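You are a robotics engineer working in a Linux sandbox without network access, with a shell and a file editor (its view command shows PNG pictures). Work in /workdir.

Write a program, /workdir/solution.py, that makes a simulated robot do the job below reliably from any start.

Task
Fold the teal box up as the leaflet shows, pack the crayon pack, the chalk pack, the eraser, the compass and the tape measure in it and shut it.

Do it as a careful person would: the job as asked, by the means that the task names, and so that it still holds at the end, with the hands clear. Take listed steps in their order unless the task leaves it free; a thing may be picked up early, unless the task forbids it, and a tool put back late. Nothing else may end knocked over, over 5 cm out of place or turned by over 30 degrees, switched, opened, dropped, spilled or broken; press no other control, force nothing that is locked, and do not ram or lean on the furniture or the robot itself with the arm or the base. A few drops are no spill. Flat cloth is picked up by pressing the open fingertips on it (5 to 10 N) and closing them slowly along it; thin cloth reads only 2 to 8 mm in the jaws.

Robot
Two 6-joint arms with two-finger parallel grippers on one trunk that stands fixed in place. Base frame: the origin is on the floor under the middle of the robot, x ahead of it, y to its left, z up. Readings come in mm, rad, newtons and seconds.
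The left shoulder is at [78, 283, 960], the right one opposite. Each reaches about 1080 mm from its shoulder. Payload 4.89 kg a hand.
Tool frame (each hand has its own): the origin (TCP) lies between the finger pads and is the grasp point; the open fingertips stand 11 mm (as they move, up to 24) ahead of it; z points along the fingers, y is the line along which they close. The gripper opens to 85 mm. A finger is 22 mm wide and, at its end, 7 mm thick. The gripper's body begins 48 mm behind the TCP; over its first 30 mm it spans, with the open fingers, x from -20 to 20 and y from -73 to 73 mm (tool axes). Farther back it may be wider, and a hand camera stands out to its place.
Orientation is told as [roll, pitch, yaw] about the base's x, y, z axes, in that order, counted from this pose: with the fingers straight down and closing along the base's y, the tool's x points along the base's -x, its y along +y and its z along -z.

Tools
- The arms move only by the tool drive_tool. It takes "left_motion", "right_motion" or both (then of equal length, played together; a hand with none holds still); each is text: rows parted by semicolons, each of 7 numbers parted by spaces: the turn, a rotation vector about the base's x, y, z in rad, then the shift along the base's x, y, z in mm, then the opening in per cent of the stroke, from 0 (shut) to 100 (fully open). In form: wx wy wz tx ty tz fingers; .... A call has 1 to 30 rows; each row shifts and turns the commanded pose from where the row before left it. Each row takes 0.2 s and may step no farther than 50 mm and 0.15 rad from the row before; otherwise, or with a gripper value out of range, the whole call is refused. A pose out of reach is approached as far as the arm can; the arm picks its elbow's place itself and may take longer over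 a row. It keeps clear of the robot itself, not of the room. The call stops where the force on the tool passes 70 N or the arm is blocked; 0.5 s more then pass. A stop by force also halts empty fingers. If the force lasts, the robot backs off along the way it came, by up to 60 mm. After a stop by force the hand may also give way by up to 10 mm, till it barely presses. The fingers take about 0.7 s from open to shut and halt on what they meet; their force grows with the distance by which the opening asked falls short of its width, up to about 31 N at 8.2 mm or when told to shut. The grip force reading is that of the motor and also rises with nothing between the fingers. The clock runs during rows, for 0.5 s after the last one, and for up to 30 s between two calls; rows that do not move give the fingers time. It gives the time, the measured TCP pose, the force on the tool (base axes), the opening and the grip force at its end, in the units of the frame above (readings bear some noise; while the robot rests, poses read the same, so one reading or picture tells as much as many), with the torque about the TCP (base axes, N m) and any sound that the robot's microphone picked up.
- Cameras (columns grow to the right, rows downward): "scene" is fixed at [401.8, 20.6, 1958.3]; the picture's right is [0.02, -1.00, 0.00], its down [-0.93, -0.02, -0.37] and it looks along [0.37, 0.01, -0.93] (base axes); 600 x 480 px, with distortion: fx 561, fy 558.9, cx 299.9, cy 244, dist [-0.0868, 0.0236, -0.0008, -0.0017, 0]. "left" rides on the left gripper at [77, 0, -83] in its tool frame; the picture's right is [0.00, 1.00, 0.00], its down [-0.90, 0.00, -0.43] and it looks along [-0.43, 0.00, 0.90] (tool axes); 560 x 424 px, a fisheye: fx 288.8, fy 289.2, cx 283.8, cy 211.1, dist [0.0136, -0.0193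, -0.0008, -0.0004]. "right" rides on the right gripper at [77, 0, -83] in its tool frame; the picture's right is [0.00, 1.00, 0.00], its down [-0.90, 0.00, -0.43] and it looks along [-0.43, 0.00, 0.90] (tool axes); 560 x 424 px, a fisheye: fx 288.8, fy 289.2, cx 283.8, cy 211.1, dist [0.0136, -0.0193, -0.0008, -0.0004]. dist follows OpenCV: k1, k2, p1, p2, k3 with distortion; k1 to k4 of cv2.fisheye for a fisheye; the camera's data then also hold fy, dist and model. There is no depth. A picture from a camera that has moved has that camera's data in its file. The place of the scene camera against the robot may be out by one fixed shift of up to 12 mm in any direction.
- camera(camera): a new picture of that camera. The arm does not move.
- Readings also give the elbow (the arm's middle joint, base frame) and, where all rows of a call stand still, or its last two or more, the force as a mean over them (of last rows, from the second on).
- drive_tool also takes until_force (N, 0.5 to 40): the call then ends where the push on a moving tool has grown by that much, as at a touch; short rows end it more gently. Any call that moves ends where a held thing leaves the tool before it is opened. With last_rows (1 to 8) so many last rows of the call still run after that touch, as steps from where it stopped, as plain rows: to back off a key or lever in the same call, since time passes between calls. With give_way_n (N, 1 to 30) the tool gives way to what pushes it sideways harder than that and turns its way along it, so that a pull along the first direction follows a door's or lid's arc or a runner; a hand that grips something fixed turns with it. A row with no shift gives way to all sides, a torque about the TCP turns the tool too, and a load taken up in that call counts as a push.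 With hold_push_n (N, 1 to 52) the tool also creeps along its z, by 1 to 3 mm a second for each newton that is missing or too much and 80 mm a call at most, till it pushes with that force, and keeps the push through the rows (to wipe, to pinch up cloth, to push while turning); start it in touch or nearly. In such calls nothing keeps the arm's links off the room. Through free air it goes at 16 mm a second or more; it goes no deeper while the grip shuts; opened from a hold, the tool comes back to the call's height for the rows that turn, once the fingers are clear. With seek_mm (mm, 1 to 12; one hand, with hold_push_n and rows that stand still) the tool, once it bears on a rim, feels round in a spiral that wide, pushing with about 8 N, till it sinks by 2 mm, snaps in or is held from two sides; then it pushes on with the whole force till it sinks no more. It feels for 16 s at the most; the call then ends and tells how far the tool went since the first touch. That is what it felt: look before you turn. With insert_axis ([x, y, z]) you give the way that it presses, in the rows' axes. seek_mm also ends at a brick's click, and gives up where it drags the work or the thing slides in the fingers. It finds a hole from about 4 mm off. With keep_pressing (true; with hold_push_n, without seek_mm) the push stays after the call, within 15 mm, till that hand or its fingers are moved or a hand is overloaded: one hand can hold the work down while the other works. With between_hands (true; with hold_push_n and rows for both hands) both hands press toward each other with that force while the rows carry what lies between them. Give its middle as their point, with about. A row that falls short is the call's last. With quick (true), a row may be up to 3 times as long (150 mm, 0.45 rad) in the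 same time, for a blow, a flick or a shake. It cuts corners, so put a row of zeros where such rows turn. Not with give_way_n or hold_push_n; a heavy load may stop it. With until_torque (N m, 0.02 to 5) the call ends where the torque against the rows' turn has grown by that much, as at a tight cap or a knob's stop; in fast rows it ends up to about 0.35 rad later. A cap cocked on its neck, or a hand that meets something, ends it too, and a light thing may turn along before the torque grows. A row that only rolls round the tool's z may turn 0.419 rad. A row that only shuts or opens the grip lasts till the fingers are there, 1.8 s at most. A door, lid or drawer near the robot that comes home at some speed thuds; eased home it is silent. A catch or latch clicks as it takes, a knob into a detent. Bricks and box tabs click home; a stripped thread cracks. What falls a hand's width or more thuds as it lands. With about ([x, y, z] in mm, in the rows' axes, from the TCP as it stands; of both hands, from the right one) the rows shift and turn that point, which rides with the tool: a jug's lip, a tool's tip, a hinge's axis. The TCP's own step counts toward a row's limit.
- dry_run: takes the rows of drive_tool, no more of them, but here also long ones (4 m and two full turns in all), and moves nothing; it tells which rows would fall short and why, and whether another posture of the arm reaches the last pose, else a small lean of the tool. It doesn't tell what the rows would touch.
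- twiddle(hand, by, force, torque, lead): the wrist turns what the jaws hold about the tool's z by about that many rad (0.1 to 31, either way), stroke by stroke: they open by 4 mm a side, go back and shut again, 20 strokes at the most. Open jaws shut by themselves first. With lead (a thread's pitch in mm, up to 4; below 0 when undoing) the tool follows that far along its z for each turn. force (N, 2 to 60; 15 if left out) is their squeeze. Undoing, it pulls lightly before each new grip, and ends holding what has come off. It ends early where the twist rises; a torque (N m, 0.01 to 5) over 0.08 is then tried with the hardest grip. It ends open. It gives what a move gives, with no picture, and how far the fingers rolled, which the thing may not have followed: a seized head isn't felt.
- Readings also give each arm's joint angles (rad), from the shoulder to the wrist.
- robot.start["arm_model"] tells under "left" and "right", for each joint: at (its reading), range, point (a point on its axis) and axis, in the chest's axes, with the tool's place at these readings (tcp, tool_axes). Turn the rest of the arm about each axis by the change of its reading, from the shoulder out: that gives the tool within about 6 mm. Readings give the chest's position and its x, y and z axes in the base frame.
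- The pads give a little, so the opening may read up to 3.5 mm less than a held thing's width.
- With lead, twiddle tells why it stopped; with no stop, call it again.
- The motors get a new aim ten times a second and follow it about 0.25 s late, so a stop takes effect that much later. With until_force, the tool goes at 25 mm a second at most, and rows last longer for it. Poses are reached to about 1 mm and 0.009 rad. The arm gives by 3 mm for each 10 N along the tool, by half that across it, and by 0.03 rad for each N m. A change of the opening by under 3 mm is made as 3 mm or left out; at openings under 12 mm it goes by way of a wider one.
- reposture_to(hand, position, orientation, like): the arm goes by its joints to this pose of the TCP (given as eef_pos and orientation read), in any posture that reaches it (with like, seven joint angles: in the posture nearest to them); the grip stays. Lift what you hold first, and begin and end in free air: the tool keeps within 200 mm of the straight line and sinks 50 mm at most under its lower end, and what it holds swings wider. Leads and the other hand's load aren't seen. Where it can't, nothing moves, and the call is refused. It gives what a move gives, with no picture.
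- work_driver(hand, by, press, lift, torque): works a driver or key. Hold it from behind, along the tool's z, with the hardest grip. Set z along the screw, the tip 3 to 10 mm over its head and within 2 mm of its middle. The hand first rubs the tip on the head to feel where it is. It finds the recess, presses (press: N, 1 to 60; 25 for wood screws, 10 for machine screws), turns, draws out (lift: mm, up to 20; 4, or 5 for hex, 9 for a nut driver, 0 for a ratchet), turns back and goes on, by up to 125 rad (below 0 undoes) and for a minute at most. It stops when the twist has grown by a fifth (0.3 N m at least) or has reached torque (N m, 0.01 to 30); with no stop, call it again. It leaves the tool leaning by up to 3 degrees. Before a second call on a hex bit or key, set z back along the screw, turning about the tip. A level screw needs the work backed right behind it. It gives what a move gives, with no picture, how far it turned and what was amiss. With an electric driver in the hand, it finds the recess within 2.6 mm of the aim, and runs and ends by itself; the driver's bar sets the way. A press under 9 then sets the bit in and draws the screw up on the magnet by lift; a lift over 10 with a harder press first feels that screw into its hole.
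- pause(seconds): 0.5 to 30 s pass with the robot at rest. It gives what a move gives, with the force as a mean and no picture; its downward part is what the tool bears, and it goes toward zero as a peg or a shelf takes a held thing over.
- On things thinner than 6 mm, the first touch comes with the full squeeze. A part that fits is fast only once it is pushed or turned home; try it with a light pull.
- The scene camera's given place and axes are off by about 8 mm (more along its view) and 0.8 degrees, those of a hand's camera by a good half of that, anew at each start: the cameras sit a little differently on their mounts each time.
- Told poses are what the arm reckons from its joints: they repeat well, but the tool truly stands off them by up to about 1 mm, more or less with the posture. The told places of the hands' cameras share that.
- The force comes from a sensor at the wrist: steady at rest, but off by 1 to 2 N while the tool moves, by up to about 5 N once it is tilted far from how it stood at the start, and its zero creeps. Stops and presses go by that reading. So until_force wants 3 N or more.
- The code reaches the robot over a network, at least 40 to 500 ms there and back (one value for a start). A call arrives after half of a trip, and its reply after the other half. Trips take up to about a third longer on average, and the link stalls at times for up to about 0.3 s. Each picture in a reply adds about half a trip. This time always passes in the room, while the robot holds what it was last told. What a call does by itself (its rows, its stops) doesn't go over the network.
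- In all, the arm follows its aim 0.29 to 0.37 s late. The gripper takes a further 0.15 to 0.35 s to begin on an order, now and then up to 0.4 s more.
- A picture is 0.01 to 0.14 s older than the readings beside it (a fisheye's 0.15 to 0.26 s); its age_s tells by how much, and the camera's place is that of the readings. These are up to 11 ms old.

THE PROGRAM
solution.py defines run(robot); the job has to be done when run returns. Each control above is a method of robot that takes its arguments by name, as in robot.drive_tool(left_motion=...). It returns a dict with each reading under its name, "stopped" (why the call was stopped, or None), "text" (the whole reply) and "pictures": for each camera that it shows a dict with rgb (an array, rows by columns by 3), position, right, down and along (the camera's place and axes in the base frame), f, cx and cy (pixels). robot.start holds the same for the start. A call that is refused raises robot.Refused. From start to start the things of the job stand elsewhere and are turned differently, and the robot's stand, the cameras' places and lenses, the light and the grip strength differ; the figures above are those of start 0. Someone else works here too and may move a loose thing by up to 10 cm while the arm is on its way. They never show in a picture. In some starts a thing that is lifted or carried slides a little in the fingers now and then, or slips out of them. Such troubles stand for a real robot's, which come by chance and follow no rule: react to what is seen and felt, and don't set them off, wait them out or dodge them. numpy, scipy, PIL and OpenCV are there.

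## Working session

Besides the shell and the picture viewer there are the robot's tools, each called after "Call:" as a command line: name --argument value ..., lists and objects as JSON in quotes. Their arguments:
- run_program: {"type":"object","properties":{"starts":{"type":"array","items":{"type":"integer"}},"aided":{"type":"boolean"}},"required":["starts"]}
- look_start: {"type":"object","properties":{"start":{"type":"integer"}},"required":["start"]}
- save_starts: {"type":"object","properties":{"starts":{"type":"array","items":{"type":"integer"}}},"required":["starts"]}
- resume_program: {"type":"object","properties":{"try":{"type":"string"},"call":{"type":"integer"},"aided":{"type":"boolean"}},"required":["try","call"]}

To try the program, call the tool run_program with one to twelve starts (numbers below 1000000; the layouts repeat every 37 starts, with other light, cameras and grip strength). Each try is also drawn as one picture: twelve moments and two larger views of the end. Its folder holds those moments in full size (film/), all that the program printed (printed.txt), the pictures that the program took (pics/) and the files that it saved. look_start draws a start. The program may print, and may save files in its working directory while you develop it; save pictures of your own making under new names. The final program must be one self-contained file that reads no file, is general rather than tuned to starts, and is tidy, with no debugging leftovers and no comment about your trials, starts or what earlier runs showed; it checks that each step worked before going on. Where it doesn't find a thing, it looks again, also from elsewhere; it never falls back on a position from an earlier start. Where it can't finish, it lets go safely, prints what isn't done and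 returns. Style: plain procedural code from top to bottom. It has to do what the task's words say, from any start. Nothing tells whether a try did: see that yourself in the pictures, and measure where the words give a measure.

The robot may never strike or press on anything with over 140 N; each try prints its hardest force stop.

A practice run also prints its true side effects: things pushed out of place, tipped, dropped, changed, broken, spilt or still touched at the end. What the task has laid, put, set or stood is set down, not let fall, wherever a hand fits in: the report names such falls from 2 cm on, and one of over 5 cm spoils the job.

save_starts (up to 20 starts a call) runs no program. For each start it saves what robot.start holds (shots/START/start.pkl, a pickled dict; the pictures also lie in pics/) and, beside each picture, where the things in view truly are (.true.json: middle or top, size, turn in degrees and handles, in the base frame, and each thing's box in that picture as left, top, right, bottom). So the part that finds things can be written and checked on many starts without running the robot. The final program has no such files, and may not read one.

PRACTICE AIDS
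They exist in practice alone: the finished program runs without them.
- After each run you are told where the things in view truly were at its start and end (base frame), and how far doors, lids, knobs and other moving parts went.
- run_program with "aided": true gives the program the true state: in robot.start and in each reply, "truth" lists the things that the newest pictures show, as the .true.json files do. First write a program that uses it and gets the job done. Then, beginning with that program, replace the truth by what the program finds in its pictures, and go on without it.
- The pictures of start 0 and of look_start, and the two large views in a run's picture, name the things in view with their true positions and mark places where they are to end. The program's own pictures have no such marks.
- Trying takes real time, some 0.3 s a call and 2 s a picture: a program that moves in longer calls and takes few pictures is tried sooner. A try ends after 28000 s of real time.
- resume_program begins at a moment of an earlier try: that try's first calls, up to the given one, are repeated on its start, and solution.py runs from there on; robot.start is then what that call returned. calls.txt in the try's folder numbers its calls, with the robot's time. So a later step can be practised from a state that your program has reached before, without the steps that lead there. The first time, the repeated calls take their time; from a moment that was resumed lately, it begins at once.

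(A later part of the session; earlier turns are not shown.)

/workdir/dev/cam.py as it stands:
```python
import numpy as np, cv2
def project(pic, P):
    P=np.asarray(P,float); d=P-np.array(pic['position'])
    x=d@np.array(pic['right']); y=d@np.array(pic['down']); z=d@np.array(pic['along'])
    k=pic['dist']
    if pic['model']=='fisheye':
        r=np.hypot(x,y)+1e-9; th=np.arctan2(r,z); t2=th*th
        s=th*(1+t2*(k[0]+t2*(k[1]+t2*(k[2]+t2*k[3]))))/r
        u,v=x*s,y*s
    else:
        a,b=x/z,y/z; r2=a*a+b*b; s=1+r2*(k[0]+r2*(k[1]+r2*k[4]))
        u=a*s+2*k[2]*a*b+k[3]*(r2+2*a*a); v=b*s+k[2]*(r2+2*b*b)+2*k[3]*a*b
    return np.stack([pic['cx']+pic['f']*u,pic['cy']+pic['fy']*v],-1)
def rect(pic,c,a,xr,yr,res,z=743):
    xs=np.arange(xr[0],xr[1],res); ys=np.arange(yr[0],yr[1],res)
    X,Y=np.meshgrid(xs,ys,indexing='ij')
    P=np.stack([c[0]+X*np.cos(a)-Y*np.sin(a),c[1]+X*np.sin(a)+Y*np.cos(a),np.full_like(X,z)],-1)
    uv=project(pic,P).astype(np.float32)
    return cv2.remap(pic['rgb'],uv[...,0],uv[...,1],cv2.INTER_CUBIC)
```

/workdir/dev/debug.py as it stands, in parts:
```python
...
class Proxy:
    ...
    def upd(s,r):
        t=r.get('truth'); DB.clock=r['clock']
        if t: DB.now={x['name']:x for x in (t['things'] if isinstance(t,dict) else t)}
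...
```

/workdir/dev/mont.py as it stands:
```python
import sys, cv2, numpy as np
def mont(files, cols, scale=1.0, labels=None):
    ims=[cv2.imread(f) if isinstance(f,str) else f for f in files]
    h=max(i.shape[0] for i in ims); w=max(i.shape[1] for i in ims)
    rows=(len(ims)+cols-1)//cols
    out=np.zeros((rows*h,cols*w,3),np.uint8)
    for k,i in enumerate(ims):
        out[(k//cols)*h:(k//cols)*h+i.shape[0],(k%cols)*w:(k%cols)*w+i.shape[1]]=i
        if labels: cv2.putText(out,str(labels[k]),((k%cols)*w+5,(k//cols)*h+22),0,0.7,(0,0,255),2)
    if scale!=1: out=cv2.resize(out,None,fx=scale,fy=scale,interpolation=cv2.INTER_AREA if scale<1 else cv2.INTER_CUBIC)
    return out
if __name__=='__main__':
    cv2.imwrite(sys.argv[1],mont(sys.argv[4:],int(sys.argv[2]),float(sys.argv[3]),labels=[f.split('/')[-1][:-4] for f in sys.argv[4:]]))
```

```bash
cd /workdir; sed -i "s/DB.clock=r\['clock'\]/DB.clock=r.get('clock',DB.clock)/" dev/debug.py; dev/b 1; ls runs | tail -5; cat dev/zoom.py; cat dev/P.py
```

```text
044_start10
044_start17
044_start30
045_start0
045_start31
import sys,glob,json; sys.path.insert(0,'/workdir/dev')
from cam import *; from mont import mont
# usage: zoom.py run cols pattern... ; scene pictures are cropped round (x,y)
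run=sorted(glob.glob('/workdir/runs/'+sys.argv[1]+'*'))[-1]; cols=int(sys.argv[2]); fs=[]
for p in sys.argv[3:]:
    if p.startswith('-'): fs+=sorted(glob.glob(run+'/pics/*.png'))[int(p):]
    else: fs+=sorted(glob.glob(run+'/'+('' if '/' in p else 'pics/')+p+'*.png'))
ims=[]
for f in fs:
    im=cv2.imread(f)
    if im.shape[1]==600:
        c=json.load(open(sorted(glob.glob(run+'/pics/*_scene.json'))[0])); u,v=project(c,[740,20,770]).astype(int)
        u=min(max(u,140),460); v=min(max(v,106),374)
        im=cv2.resize(im[v-106:v+106,u-140:u+140],None,fx=2,fy=2,interpolation=cv2.INTER_CUBIC)
    ims.append(np.clip(255*(im/255.)**.75,0,255).astype(np.uint8))
cv2.imwrite('/workdir/v/a.png',mont(ims,cols,1,[f.split('/')[-1][:-4] for f in fs]))
import glob,pickle,json,time
exec(''.join(open(f).read() for f in sorted(glob.glob('/workdir/src/[a-y]_*.py'))))
np.set_printoptions(precision=2,suppress=True,linewidth=200)
S.mounts={}
import sys; sys.path.insert(0,'/workdir/dev')
from mont import mont
TN={'far side':'right side','near side':'left side','far front ear':'right front ear','near front ear':'left front ear','far back ear':'right back ear','near back ear':'left back ear','far wing':'right lid wing','near wing':'left lid wing','flap':'lid flap'}
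def flat(x,y,yaw): return dict({n:0. for n in PANELS},name='box',x=x,y=y,z=0.,yaw=yaw,mirror=1)
def draw(pic,q,k=2,reach=3):
    im=cv2.resize(np.clip(255*(pic['rgb'][...,::-1]/255.)**.7,0,255).astype(np.uint8),None,fx=k,fy=k,interpolation=cv2.INTER_CUBIC)
    for qq in (q if isinstance(q,list) else [q]):
        i,px,out=outline(pic,qq); e=edges(pic,qq,px,out,reach)
        for p,o,d in zip(px,out,e):
            c=tuple(int(round(x)) for x in (p+.5)*k-.5); cv2.circle(im,c,1 if k<2 else 2,(0,0,255) if not abs(d)<2 else (0,255,255) if abs(d)>.7 else (0,255,0),-1)
    return im
def load(f):
    p=json.load(open(f[:-4]+'.json')); p['rgb']=cv2.imread(f)[...,::-1].copy(); return prepare(p,f[:-4].split('_')[-1])
```

Call:
run_program --starts '[0,31]' --aided true

```text
start 0: the program ran to its end; ended at 117 s after 56 calls; force stops 0; side effects: none; picture: runs/046_start0/film.png
truly, at the start (base frame, mm): teal box middle [842.0, 27.0, 741.0], turned 31.0 degrees; crayon pack middle [929.0, 495.0, 749.0], turned 7.0 degrees; teal box inside top [841.0, 29.0, 743.0], turned 31.0 degrees; chalk pack middle [896.0, 356.0, 750.0], turned 9.0 degrees; eraser middle [905.0, -220.0, 748.0], turned -157.0 degrees; compass middle [943.0, -292.0, 748.0], turned 55.0 degrees; tape measure middle [814.0, -341.0, 749.0], turned 179.0 degrees; teal box lid flap middle [695.0, 274.0, 741.0], turned to 0.0 degrees (shut 90.0, open 0.0); teal box right lid wing middle [839.0, 258.0, 741.0], turned to 0.0 degrees (shut 90.0, open 0.0); teal box lid middle [741.0, 196.0, 741.0], turned to -0.0 degrees (shut 90.0, open 0.0); teal box left lid wing middle [641.0, 139.0, 741.0], turned to 0.0 degrees (shut 90.0, open 0.0); teal box right back ear middle [898.0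, 178.0, 741.0], turned to 0.0 degrees (shut 90.0, open 0.0); teal box back wall middle [790.0, 114.0, 741.0], turned to -0.0 degrees (shut 90.0, open 0.0); teal box left back ear middle [683.0, 49.0, 741.0], turned to 0.0 degrees (shut 90.0, open 0.0)
truly, at the end (base frame, mm): teal box middle [813.0, -11.0, 741.0], turned 12.0 degrees; crayon pack middle [929.0, 495.0, 749.0], turned 7.0 degrees; teal box inside top [813.0, -9.0, 743.0], turned 12.0 degrees; chalk pack middle [896.0, 356.0, 750.0], turned 9.0 degrees; eraser middle [905.0, -220.0, 748.0], turned -157.0 degrees; compass middle [943.0, -292.0, 748.0], turned 55.0 degrees; tape measure middle [814.0, -341.0, 749.0], turned 179.0 degrees; teal box lid middle [774.0, 182.0, 741.0], turned to -0.0 degrees (shut 90.0, open 0.0); teal box lid flap middle [756.0, 271.0, 742.0], turned to 0.1 degrees (shut 90.0, open 0.0); teal box right lid wing middle [886.0, 208.0, 742.0], turned to 0.1 degrees (shut 90.0, open 0.0); teal box left lid wing middle [660.0, 162.0, 742.0], turned to 0.0 degrees (shut 90.0, open 0.0); teal box back wall middle [793.0, 88.0, 741.0], turned to 0.0 degrees (shut 90.0, open 0.0); teal box right back ear middle [916.0, 113.0, 742.0], turned to 0.1 degrees (shut 90.0, open 0.0); teal box left back ear middle [670.0, 62.0, 742.0], turned to 0.0 degrees (shut 90.0, open 0.0); teal box left front ear middle [711.0, -136.0, 742.0], turned to 0.0 degrees (shut 90.0, open 0.0); teal box left side middle [690.0, -36.0, 742.0], turned to 0.1 degrees (shut 90.0, open 0.0)
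truly, parts that move: teal box lid flap turns from 90 (shut) to 0 (open) degrees: 0 at the start, 0 to 0.1 on the way, 0.1 at the end; teal box right lid wing turns from 90 (shut) to 0 (open) degrees: 0 at the start, 0 to 0.1 on the way, 0.1 at the end; teal box lid turns from 90 (shut) to 0 (open) degrees: -0 at the start, -0 to -0 on the way, -0 at the end; teal box left lid wing turns from 90 (shut) to 0 (open) degrees: 0 at the start, 0 to 0 on the way, 0 at the end; teal box right back ear turns from 90 (shut) to 0 (open) degrees: 0 at the start, 0 to 0.1 on the way, 0.1 at the end; teal box back wall turns from 90 (shut) to 0 (open) degrees: -0 at the start, -0 to -0 on the way, 0 at the end; teal box left back ear turns from 90 (shut) to 0 (open) degrees: 0 at the start, 0 to 0 on the way, 0 at the end; teal box left side turns from 90 (shut) to 0 (open) degrees: 0 at the start, 0 to 0.1 on the way, 0.1 at the end
Stopped: the box could not be slid into reach ['    square_up()', '    ~~~~~~~~~^^', '  File "solution.py", line 587, in square_up', '    raise Trouble("the box could not be slid into reach")']

start 31: the program ran to its end; ended at 287 s after 119 calls; force stops 0; side effects: kit box is still touched; picture: runs/046_start31/film.png
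truly, at the start (base frame, mm): teal box middle [784.0, 133.0, 741.0], turned 21.0 degrees; crayon pack middle [873.0, 493.0, 749.0], turned -110.0 degrees; teal box inside top [783.0, 135.0, 743.0], turned 21.0 degrees; chalk pack middle [741.0, 526.0, 750.0], turned 52.0 degrees; eraser middle [785.0, -148.0, 748.0], turned -107.0 degrees; compass middle [898.0, -88.0, 748.0], turned 174.0 degrees; tape measure middle [836.0, -254.0, 749.0], turned -61.0 degrees; teal box left lid wing middle [604.0, 277.0, 741.0], turned to 0.0 degrees (shut 90.0, open 0.0); teal box lid flap middle [679.0, 401.0, 741.0], turned to 0.0 degrees (shut 90.0, open 0.0); teal box lid middle [713.0, 316.0, 741.0], turned to 0.0 degrees (shut 90.0, open 0.0); teal box left back ear middle [631.0, 181.0, 741.0], turned to 0.0 degrees (shut 90.0, open 0.0); teal box left front ear middle [704.0, -8.0, 741.0], turned to -0.0 degrees (shut 90.0, open 0.0); teal box back wall middle [747.0, 227.0, 741.0], turned to -0.0 degrees (shut 90.0, open 0.0); teal box right lid wing middle [819.0, 361.0, 741.0], turned to 0.0 degrees (shut 90.0, open 0.0); teal box left side middle [667.0, 88.0, 741.0], turned to 0.0 degrees (shut 90.0, open 0.0); teal box right back ear middle [864.0, 272.0, 741.0], turned to 0.0 degrees (shut 90.0, open 0.0)
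truly, at the end (base frame, mm): teal box middle [768.0, 112.0, 741.0], turned 5.0 degrees; crayon pack middle [873.0, 493.0, 749.0], turned -110.0 degrees; teal box inside top [768.0, 114.0, 743.0], turned 5.0 degrees; chalk pack middle [741.0, 526.0, 750.0], turned 52.0 degrees; eraser middle [785.0, -148.0, 748.0], turned -107.0 degrees; compass middle [898.0, -88.0, 748.0], turned 174.0 degrees; tape measure middle [836.0, -254.0, 749.0], turned -61.0 degrees; teal box front wall middle [776.0, 12.0, 742.0], turned to 0.1 degrees (shut 90.0, open 0.0); teal box wall top middle [778.0, -16.0, 742.0], turned to -0.0 degrees (shut 90.0, open 0.0); teal box left side middle [643.0, 102.0, 742.0], turned to 0.2 degrees (shut 90.0, open 0.0); teal box inner wall middle [781.0, -43.0, 742.0], turned to -0.0 degrees (shut 90.0, open 0.0); teal box back wall middle [759.0, 212.0, 741.0], turned to 0.1 degrees (shut 90.0, open 0.0); teal box right side middle [893.0, 122.0, 742.0], turned to 0.7 degrees (shut 90.0, open 0.0); teal box left front ear middle [651.0, 0.0, 742.0], turned to 0.0 degrees (shut 90.0, open 0.0); teal box right front ear middle [901.0, 20.0, 742.0], turned to 0.1 degrees (shut 90.0, open 0.0); teal box left back ear middle [634.0, 202.0, 742.0], turned to 0.1 degrees (shut 90.0, open 0.0)
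truly, parts that move: teal box left lid wing turns from 90 (shut) to 0 (open) degrees: 0 at the start, 0 to 0.2 on the way, 0.2 at the end; teal box lid flap turns from 90 (shut) to 0 (open) degrees: 0 at the start, 0 to 0.2 on the way, 0.2 at the end; teal box lid turns from 90 (shut) to 0 (open) degrees: 0 at the start, 0 to 0 on the way, -0 at the end; teal box left back ear turns from 90 (shut) to 0 (open) degrees: 0 at the start, 0 to 0.1 on the way, 0.1 at the end; teal box left front ear turns from 90 (shut) to 0 (open) degrees: -0 at the start, -0 to -0 on the way, 0 at the end; teal box back wall turns from 90 (shut) to 0 (open) degrees: -0 at the start, -0 to 0.1 on the way, 0.1 at the end; teal box right lid wing turns from 90 (shut) to 0 (open) degrees: 0 at the start, 0 to 0.4 on the way, 0.4 at the end; teal box left side turns from 90 (shut) to 0 (open) degrees: 0 at the start, 0 to 0.2 on the way, 0.2 at the end
Stopped: the far side does not keep its fold ['    fold(worker, end + " side", V * v, 48.5, lean(worker, 25), 84, 160, 10, seen_from)', '    ~~~~^^^^^^^^^^^^^^^^^^^^^^^^^^^^^^^^^^^^^^^^^^^^^^^^^^^^^^^^^^^^^^^^^^^^^^^^^^^^^^', '  File "solution.py", line 654, in fold', '    raise Trouble(f"the {name} does not keep its fold")']
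```

```bash
cd /workdir; cut -c1-230 runs/046_start0/log.txt; echo; cut -c1-230 runs/046_start31/log.txt | head -75
```

```text
STAGE 0 call 0 0s finding the box and sliding it into reach
 m1 3s park:418 l[399.9 419.6 259.5] F[ 0.3 -0.2  0.2] o0.0 r[ 400.5 -419.9  260. ] F[-0.1  0.3 -0.1] o0.0   
 m3 10s find_blank:504 r[-17.8 -64.  239.4] F[-0.4 -0.1 -1.2] o0.0  d(71.0,0.6,31.0) 
 m5 14s find_blank:504 r[-11.7  -9.7 174.7] F[-0.7 -0.6 -0.2] o0.0  d(71.0,0.6,31.0) 
 m7 18s find_blank:504 r[-12.1 -64.  135. ] F[-0.4  0.8 -0.6] o0.0  d(71.0,0.6,31.0) 
 m9 22s find_blank:504 r[ -12.1 -109.7  174.5] F[-0.2  0.1 -0.5] o0.0  d(71.0,0.6,31.0) 
 m11 25s aside:413 r[ -59.7 -264.   224.5] F[-0.5  0.8 -0.1] o0.0  d(71.0,0.6,31.0) 
 m12 29s find_blank:504 l[-16.2 154.1 238.2] F[-0.4 -0.4  0. ] o0.0  d(71.0,0.6,31.0) 
 m14 33s find_blank:504 l[-12.7 199.9 175.3] F[-0.1 -0.1  0.7] o0.0  d(71.0,0.6,31.0) 
 m16 36s find_blank:504 l[-12.2 154.3 134.7] F[-0.3 -0.2  0.3] o0.0  d(71.0,0.6,31.0) 
 m18 40s find_blank:504 l[-12.2 100.4 175.1] F[-0.6  0.3  0.2] o0.0  d(71.0,0.6,31.0) 
 m20 44s aside:413 l[-60.6 364.5 224.4] F[-0.4 -0.9  0.1] o0.0  d(71.0,0.6,31.0) 
 m21 50s drag:566 l[ -0.5 222.8  34.8] F[-1.3 -0.8  0.2] o0.0 r[ -0.5 -38.6  34.4] F[-0.3  0.4 -0.5] o0.0  d(0.7,0.9,0.2) 
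 m22 51s drag:569 r[ -0.7 -38.5  25.9] F[-1.3  0.5  3.7] o0.0 l[ -0.5 223.2  26. ] F[-1.7 -0.   6. ] o0.0  d(0.7,0.9,0.2) 
 m23 52s drag:569 r[ -0.7 -38.6  25.4] F[-3.3  1.4 10.5] o0.0 l[ -0.5 223.2  25.6] F[-3.1  0.7 11.9] o0.0  d(0.7,0.9,0.2) 
 m24 58s drag:573 l[ 32.4 192.7  25.4] F[-3.7  7.  15.1] o0.0 r[-100.4  -34.9   25.4] F[ 4.6 -2.6 11.2] o0.0  d(-31.5,-16.0,-14.8) 
 m25 60s drag:575 l[ -0.1 222.8 130.2] F[-0.4 -1.1 -0.7] o0.0 r[ -0.5 -38.7 130.2] F[-0.2  0.8 -1.2] o0.0  d(51.0,13.0,16.0) 
 m26 62s square_up:585 r[-17.6 -64.9 238.9] F[ 0.2  0.5 -0.2] o0.0  d(51.0,13.0,16.0) 
LOOK 27 failed
LOOK 27 62s square_up:585 (821,-3,15.5) d(0.2,1.4,0.5)
 m28 66s drag:566 l[ -0.3 223.5  35.9] F[-1.  -1.   0.2] o0.0 r[ -0.6 -39.1  35.2] F[-0.9  0.5 -0.6] o0.0  d(0.2,1.4,0.5) 
 m29 67s drag:569 r[ -0.6 -39.1  25.6] F[-2.   0.2  5.8] o0.0 l[ -0.5 223.4  25.9] F[-2.  -0.5  5.8] o0.0  d(0.2,1.4,0.5) 
 m30 68s drag:569 r[ -0.6 -39.2  25.3] F[-3.6  0.3 10.7] o0.0 l[ -0.5 223.4  25.4] F[-6.5  1.  12.9] o0.0  d(0.2,1.4,0.5) 
 m31 72s drag:573 l[  7.5 218.4  25.3] F[-4.6  3.7 13.3] o0.0 r[-61.1 -36.4  25.6] F[ 5.9 -1.5  9.2] o0.0  d(-5.9,-2.1,-2.5) 
 m32 73s drag:575 l[  0.2 222.8 130.5] F[-0.5 -1.3 -0.5] o0.0 r[ -1.1 -39.1 129.2] F[-0.4  0.6 -2.2] o0.0  d(46.0,8.0,13.0) 
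 m33 75s square_up:585 r[-17.8 -65.1 238.7] F[-0.5  0.7 -1.7] o0.0  d(46.0,8.0,13.0) 
LOOK 34 failed
LOOK 34 75s square_up:585 (815,-8,12.7) d(0.9,1.3,0.3)
 m35 79s drag:566 l[  0.2 222.9  36. ] F[-0.9 -0.7  0.3] o0.0 r[ -1.2 -38.8  35. ] F[-0.8  0.4 -1.1] o0.0  d(0.9,1.3,0.3) 
 m36 80s drag:569 r[ -1.1 -38.6  25.6] F[-1.8  0.3  5.2] o0.0 l[  0.2 223.1  26.1] F[-1.3 -0.6  5.2] o0.0  d(0.9,1.3,0.3) 
 m37 81s drag:569 r[ -1.1 -38.7  25.3] F[-3.   0.9 10.7] o0.0 l[  0.2 223.1  25.6] F[-3.3  0.1 11.5] o0.0  d(0.9,1.3,0.3) 
 m38 85s drag:573 l[  3.7 222.1  25.4] F[-5.2  2.6 14.1] o0.0 r[-52.4 -35.3  25.6] F[ 6.3 -0.3  9. ] o0.0  d(-0.3,0.5,-0.7) 
 m39 86s drag:575 l[ -0.2 222.9 131. ] F[-1.1 -1.3 -0.4] o0.0 r[ -1.7 -39.7 129.8] F[-0.9  0.2 -1.5] o0.0  d(44.0,7.0,12.0) 
 m40 89s square_up:585 r[-17.9 -65.2 238.9] F[-0.2  0.8 -2.1] o0.0  d(44.0,7.0,12.0) 
LOOK 41 failed
LOOK 41 89s square_up:585 (814,-9,12.3) d(-0.0,1.3,-0.3)
 m42 92s drag:566 l[ -0.4 223.3  35.6] F[-1.  -0.6  0.4] o0.0 r[  0.4 -38.   35.3] F[-0.1  0.7 -1. ] o0.0  d(-0.0,1.3,-0.3) 
 m43 94s drag:569 r[ -0.1 -38.2  26. ] F[0.5 0.6 5.2] o0.0 l[ -0.1 223.4  26.2] F[-1.6 -0.8  4.1] o0.0  d(-0.0,1.3,-0.3) 
 m44 95s drag:569 r[  0.  -38.3  25.6] F[-3.   0.7 10.4] o0.0 l[ -0.1 223.4  25.7] F[-4.  -0.1 11.2] o0.0  d(-0.0,1.3,-0.3) 
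 m45 98s drag:573 l[  3.9 222.4  25.5] F[-4.6  1.9 13.9] o0.0 r[-50.4 -34.3  25.5] F[ 6.6 -1.1  9. ] o0.0  d(-0.2,0.3,-0.3) 
 m46 100s drag:575 l[  0.2 223.3 130.5] F[-0.5 -0.9 -0.2] o0.0 r[ -0.8 -38.6 129.6] F[ 0.3  0.8 -2.1] o0.0  d(43.0,6.0,12.0) 
 m47 102s square_up:585 r[-17.7 -64.3 238.4] F[-0.3  0.3 -1.8] o0.0  d(43.0,6.0,12.0) 
LOOK 48 failed
LOOK 48 102s square_up:585 (813,-10,11.8) d(-0.1,0.7,0.2)
 m49 106s drag:566 l[  0.8 223.1  36. ] F[-0.8 -1.4  0.6] o0.0 r[ -0.1 -38.1  34.9] F[-0.6  0.  -0.3] o0.0  d(-0.1,0.7,0.2) 
 m50 107s drag:569 r[  0.  -38.1  25.7] F[-1.6  0.3  5.5] o0.0 l[ -0.1 223.7  26.1] F[-2.3 -1.1  4.2] o0.0  d(-0.1,0.7,0.2) 
 m51 108s drag:569 r[  0.  -38.2  25.4] F[-3.6  0.3 10.5] o0.0 l[ -0.  223.8  25.6] F[-3.5 -0.6 11.1] o0.0  d(-0.1,0.7,0.2) 
 m52 111s drag:573 l[  2.5 223.   25.4] F[-4.   1.8 14.3] o0.0 r[-48.7 -34.6  25.5] F[ 7.3  0.2 10.3] o0.0  d(-0.1,0.7,0.2) 
 m53 113s drag:575 l[  0.1 223.2 130.6] F[-1.3 -1.2 -0.3] o0.0 r[ -1.  -38.1 129.1] F[-0.4  1.1 -1. ] o0.0  d(43.0,6.0,12.0) 
 m54 115s square_up:585 r[-17.7 -63.8 238.8] F[-0.1  0.8 -1.2] o0.0  d(43.0,6.0,12.0) 
LOOK 55 failed
LOOK 55 115s square_up:585 (812,-10,11.6) d(0.8,1.0,0.4)
PRINT Stopped: the box could not be slid into reach ['    square_up()', '    ~~~~~~~~~^^', '  File "solution.py", line 587, in square_up', '    raise Trouble("the box could not be slid into reach")']

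STAGE 0 call 0 0s finding the box and sliding it into reach
 m1 3s park:418 l[399.9 419.2 259.3] F[0.1 0.6 0.4] o0.0 r[ 399.4 -419.6  259.5] F[-0.1  0.   0.5] o0.0   
 m3 10s find_blank:504 r[-18.1 -64.3 238.3] F[-0.6 -0.6  0.8] o0.0  d(13.0,14.9,21.0) 
 m5 14s find_blank:504 r[-11.5 -10.3 174.4] F[ 0.  -0.2  1.1] o0.0  d(13.0,14.9,21.0) 
 m7 18s find_blank:504 r[-11.5 -64.3 135. ] F[0.4 0.5 1.2] o0.0  d(13.0,14.9,21.0) 
 m9 21s find_blank:504 r[ -11.3 -110.   175.1] F[-0.1 -0.1  0.8] o0.0  d(13.0,14.9,21.0) 
 m11 25s aside:413 r[ -59.6 -264.1  224.2] F[-0.2 -0.1  0.9] o0.0  d(13.0,14.9,21.0) 
 m12 28s find_blank:504 l[-17.2 153.7 239. ] F[ 0.5  1.4 -0.1] o0.0  d(13.0,14.9,21.0) 
 m14 32s find_blank:504 l[-12.3 200.2 174.1] F[ 0.3  0.1 -0.4] o0.0  d(13.0,14.9,21.0) 
 m16 36s find_blank:504 l[-12.5 154.1 133.9] F[0.4 1.1 0.5] o0.0  d(13.0,14.9,21.0) 
 m18 40s find_blank:504 l[-12.6  99.8 174.3] F[ 0.4  0.7 -0.3] o0.0  d(13.0,14.9,21.0) 
 m20 43s aside:413 l[-60.6 363.8 223.7] F[0.4 0.7 0.1] o0.0  d(13.0,14.9,21.0) 
 m21 49s drag:566 l[  0.3 222.9  34.7] F[1.  1.3 0.3] o0.0 r[  0.3 -38.8  34.9] F[ 0.3 -0.1  0.4] o0.0  d(0.1,1.7,-0.3) 
 m22 50s drag:569 r[ -0.1 -38.7  26. ] F[-1.7 -0.1  6.6] o0.0 l[  0.2 223.3  25.8] F[0.4 1.3 7.2] o0.0  d(0.1,1.7,-0.3) 
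 m23 51s drag:569 r[ -0.2 -38.8  25.7] F[-3.2  0.4 11.9] o0.0 l[  0.3 223.3  25.4] F[-1.4  1.3 12.9] o0.0  d(0.1,1.7,-0.3) 
 m24 55s drag:573 l[ 43.  199.7  25.4] F[-4.8  6.7 14.6] o0.0 r[-49.4 -47.8  25.5] F[ 5.  -0.8 11.6] o0.0  d(-12.8,-9.4,-10.3) 
 m25 57s drag:575 l[  0.2 223.6 129.8] F[0.9 1.  0.1] o0.0 r[  0.  -39.1 129.5] F[-0.7 -0.5  0.4] o0.0  d(23.0,9.0,11.0) 
 m26 59s square_up:585 r[-16.9 -64.9 238.5] F[-0.2 -0.6 -0.1] o0.0  d(23.0,9.0,11.0) 
LOOK 27 failed
LOOK 27 59s square_up:585 (775,118,11.2) d(0.3,1.3,-0.2)
 m28 62s drag:566 l[  0.  223.5  35. ] F[1.5 1.4 0.4] o0.0 r[  0.4 -39.3  34.4] F[-0.2  0.4  0.5] o0.0  d(0.3,1.3,-0.2) 
 m29 64s drag:569 r[  0.5 -39.6  25.9] F[-1.6 -0.6  5.6] o0.0 l[  0.6 223.5  25.9] F[0.4 1.6 6.1] o0.0  d(0.3,1.3,-0.2) 
 m30 65s drag:569 r[  0.5 -39.7  25.4] F[-4.4 -0.9 11.5] o0.0 l[  0.6 223.5  25.5] F[-1.5  1.5 12.1] o0.0  d(0.3,1.3,-0.2) 
 m31 68s drag:573 l[ 18.6 217.6  25.4] F[-6.6  5.3 17. ] o0.0 r[-28.3 -42.7  25.6] F[ 6.6 -1.6 13.2] o0.0  d(-5.4,-1.7,-4.2) 
 m32 69s drag:575 l[  0.1 223.3 130. ] F[0.1 1.3 0.4] o0.0 r[ -0.2 -39.1 128.6] F[-0.5 -0.6 -0.2] o0.0  d(18.0,5.0,7.0) 
 m33 71s square_up:585 r[-17.2 -65.1 238.5] F[-0.1 -0.2  0.2] o0.0  d(18.0,5.0,7.0) 
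LOOK 34 71s square_up:585 (770,113,7.0) d(0.1,1.6,-0.0)
 m35 74s drag:566 l[  0.9 223.6  35.6] F[1.  1.5 0.3] o0.0 r[  0.1 -39.3  34.1] F[-0.8 -0.3  0.2] o0.0  d(0.1,1.6,-0.0) 
 m36 75s drag:569 r[ -0.2 -39.1  25.8] F[-2.  -0.8  7.9] o0.0 l[  0.6 223.6  25.9] F[-1.1  1.5  5.9] o0.0  d(0.1,1.6,-0.0) 
 m37 76s drag:569 r[ -0.2 -39.2  25.6] F[-2.6 -0.7 10.9] o0.0 l[  0.6 223.7  25.5] F[-2.5  0.9 12.1] o0.0  d(0.1,1.6,-0.0) 
 m38 78s drag:573 l[  8.3 221.8  25.2] F[-7.3  4.5 17.2] o0.0 r[-20.  -41.3  25.4] F[ 6.8 -1.1 12.3] o0.0  d(-2.0,0.9,-2.0) 
 m39 80s drag:575 l[ -0.5 223.5 130.4] F[-0.2  1.9  0.3] o0.0 r[ -0.7 -39.3 128.8] F[-0.9 -0.5  0.4] o0.0  d(16.0,3.0,5.0) 
 m40 82s square_up:585 r[-17.2 -64.5 237.8] F[ 0.1 -0.6  0.2] o0.0  d(16.0,3.0,5.0) 
LOOK 41 82s square_up:585 (768,112,5.2) d(0.3,1.1,-0.2)
 m42 84s drag:566 l[  0.1 223.5  35.5] F[0.4 1.  0.5] o0.0 r[ -0.3 -39.   35.4] F[-0.2  0.1  0.5] o0.0  d(0.3,1.1,-0.2) 
 m43 86s drag:569 r[ -0.1 -38.8  26.1] F[-1.7 -1.1  6.7] o0.0 l[  0.2 223.7  25.8] F[-0.5  1.   5.1] o0.0  d(0.3,1.1,-0.2) 
 m44 87s drag:569 r[ -0.1 -38.9  25.8] F[-2.7 -1.4 11.3] o0.0 l[  0.2 223.8  25.3] F[-2.8  0.8 12.3] o0.0  d(0.3,1.1,-0.2) 
 m45 89s drag:573 l[  3.7 223.3  25.5] F[-7.   2.7 17.4] o0.0 r[-16.9 -39.5  25.7] F[ 6.5 -0.6 11.1] o0.0  d(-0.7,1.2,-0.2) 
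 m46 91s drag:575 l[  0.3 223.9 129.7] F[1.1 1.2 0.5] o0.0 r[  0.  -38.7 129.4] F[ 0.1 -0.6  0.8] o0.0  d(15.0,3.0,5.0) 
 m47 93s square_up:585 r[-17.5 -64.5 238.8] F[ 0.  -0.3  0.3] o0.0  d(15.0,3.0,5.0) 
LOOK 48 93s square_up:585 (767,111,4.6) d(0.1,1.7,0.4)
 m49 95s drag:566 l[  1.3 223.8  35.7] F[1.  1.3 0. ] o0.0 r[  0.3 -38.4  35. ] F[-0.3 -0.7  0.2] o0.0  d(0.1,1.7,0.4) 
 m50 96s drag:569 r[  0.1 -38.7  25.9] F[-1.3 -0.9  5.8] o0.0 l[  0.3 223.8  25.7] F[-0.7  1.2  6.4] o0.0  d(0.1,1.7,0.4) 
 m51 97s drag:569 r[  0.1 -38.8  25.6] F[-2.4 -0.9 11.1] o0.0 l[  0.3 223.8  25.4] F[-1.7  1.  11.3] o0.0  d(0.1,1.7,0.4) 
 m52 100s drag:573 l[  2.7 223.6  25.1] F[-6.5  2.7 15.1] o0.0 r[-14.1 -39.6  25.5] F[ 7.  -1.  12.4] o0.0  d(-0.9,1.8,-0.6) 
 m53 101s drag:575 l[ -0.1 223.5 130.1] F[0.5 0.7 0.2] o0.0 r[  0.  -38.3 129.3] F[-0.2 -0.4  0.7] o0.0  d(14.0,3.0,4.0) 
 m54 103s square_up:585 r[-17.1 -63.9 238.4] F[-0.5 -0.2  0.6] o0.0  d(14.0,3.0,4.0) 
LOOK 55 103s square_up:585 (766,111,4.1) d(0.2,2.0,-0.1)
THINGS {'crayon pack': (874, 491, 0.86), 'chalk pack': (742, 527, 0.87), 'eraser': (785, -150, 0.85), 'compass': (899, -90, 0.88), 'tape measure': (838, -259, 0.45)} work 752.0 110 [-0.4 -0.9 -7.9  0.3 -0.3  0.4  0.2 -0.3  1.3 -0.
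STAGE 1 call 55 103s folding the sides and ears
 m56 106s hold:399 r[ -9.3 -27.6  28.7] F[-0.5 -0.2  0.7] o0.0  d(0.2,2.0,-0.1) 
 m57 108s hold:400 r[ -9.6 -27.6  23.5] F[-14.3  -5.4  43.2] o0.0  d(0.2,2.0,-0.1) 
 m58 111s pin:599 l[-16.4 124.6 239.2] F[0.3 0.8 0. ] o0.0  d(0.2,2.0,-0.1) 
LOOK 59 111s pin:599 (767,111,4.2) d(-0.4,1.9,-0.2)
 m60 114s pry:613 l[167.9  25.   30.2] F[1.2 0.8 0.4] o0.0  d(-0.4,1.9,-0.2) 
 m61 116s pry:615 l[159.1  26.5  26.1] F[12.3  1.8  0.4] o0.0 Fs=1 d(-0.4,1.9,-0.2) 
 m62 118s pry:620 l[150.6  25.6  25.9] F[2.4 1.2 3. ] o0.0  d(-0.4,1.9,-0.2) 
 m63 119s pry:620 l[145.6  25.7  25.8] F[2.3 1.7 3. ] o0.0  d(-0.4,1.9,-0.2) 
 m64 120s pry:620 l[140.6  25.7  25.7] F[3.1 1.1 3.6] o0.0  d(-0.4,1.9,-0.2) 
 m65 121s pry:620 l[135.3  25.5  25.6] F[3.  1.6 3.7] o0.0  d(-0.4,1.9,-0.2) 
 m66 123s pry:622 l[120.4  25.3  55.5] F[1.1 1.2 0.5] o0.0  d(0.6,1.8,-0.2) 
 m67 125s pry:623 l[170.1  25.6  55.4] F[0.2 2.  0.1] o0.0  d(0.6,1.8,-0.2) 
 m68 131s bend:635 l[76.2 25.5 41.2] F[1.  1.2 0.5] o0.0  d(0.6,1.8,-0.2) 
 m70 144s bend:637 l[156.8  25.9 109.7] F[0.2 1.1 0.5] o0.0  d(0.6,1.8,-0.2) 
 m71 147s fold:651 l[-16.5 124.3 238.8] F[0.9 0.1 0. ] o0.0  d(0.6,1.8,-0.2) 
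LOOK 72 147s fold:651 (768,112,4.3) d(-0.5,1.5,-0.3) Fs=-1 Ffe=1 Fbe=1
 m73 151s pry:613 l[168.4  25.5  30.1] F[1.1 1.5 1. ] o0.0  d(-0.5,1.5,-0.3) 
 m74 153s pry:615 l[158.8  26.5  25.3] F[14.5  1.3  0.4] o0.0 Fs=1 d(-0.5,1.5,-0.3) 
 m75 154s pry:620 l[158.1  26.9  27.1] F[23.1 -0.4  1. ] o0.0 Fs=3 d(-0.5,1.5,-0.3) 
 m76 156s pry:622 l[136.1  26.1  55.6] F[1.3 1.6 0. ] o0.0  d(-0.5,1.5,-0.3) 
 m77 158s pry:623 l[169.1  25.9  55.1] F[0.9 1.2 0.3] o0.0  d(-0.5,1.5,-0.3) 
 m78 164s bend:635 l[76.  26.1 41.2] F[1.1 1.5 0.5] o0.0  d(-0.5,1.5,-0.3) 
 m80 177s bend:637 l[157.   25.8 109.4] F[1.2 1.3 0.5] o0.0  d(-0.5,1.5,-0.3) 
 m81 180s fold:651 l[-16.3 125.3 238.6] F[ 1.   0.6 -0.3] o0.0  d(0.5,1.4,-0.3) 
LOOK 82 180s fold:651 (768,112,4.4) d(0.2,1.5,-0.4) Fs=-1 Ffe=1 Fbe=1
```

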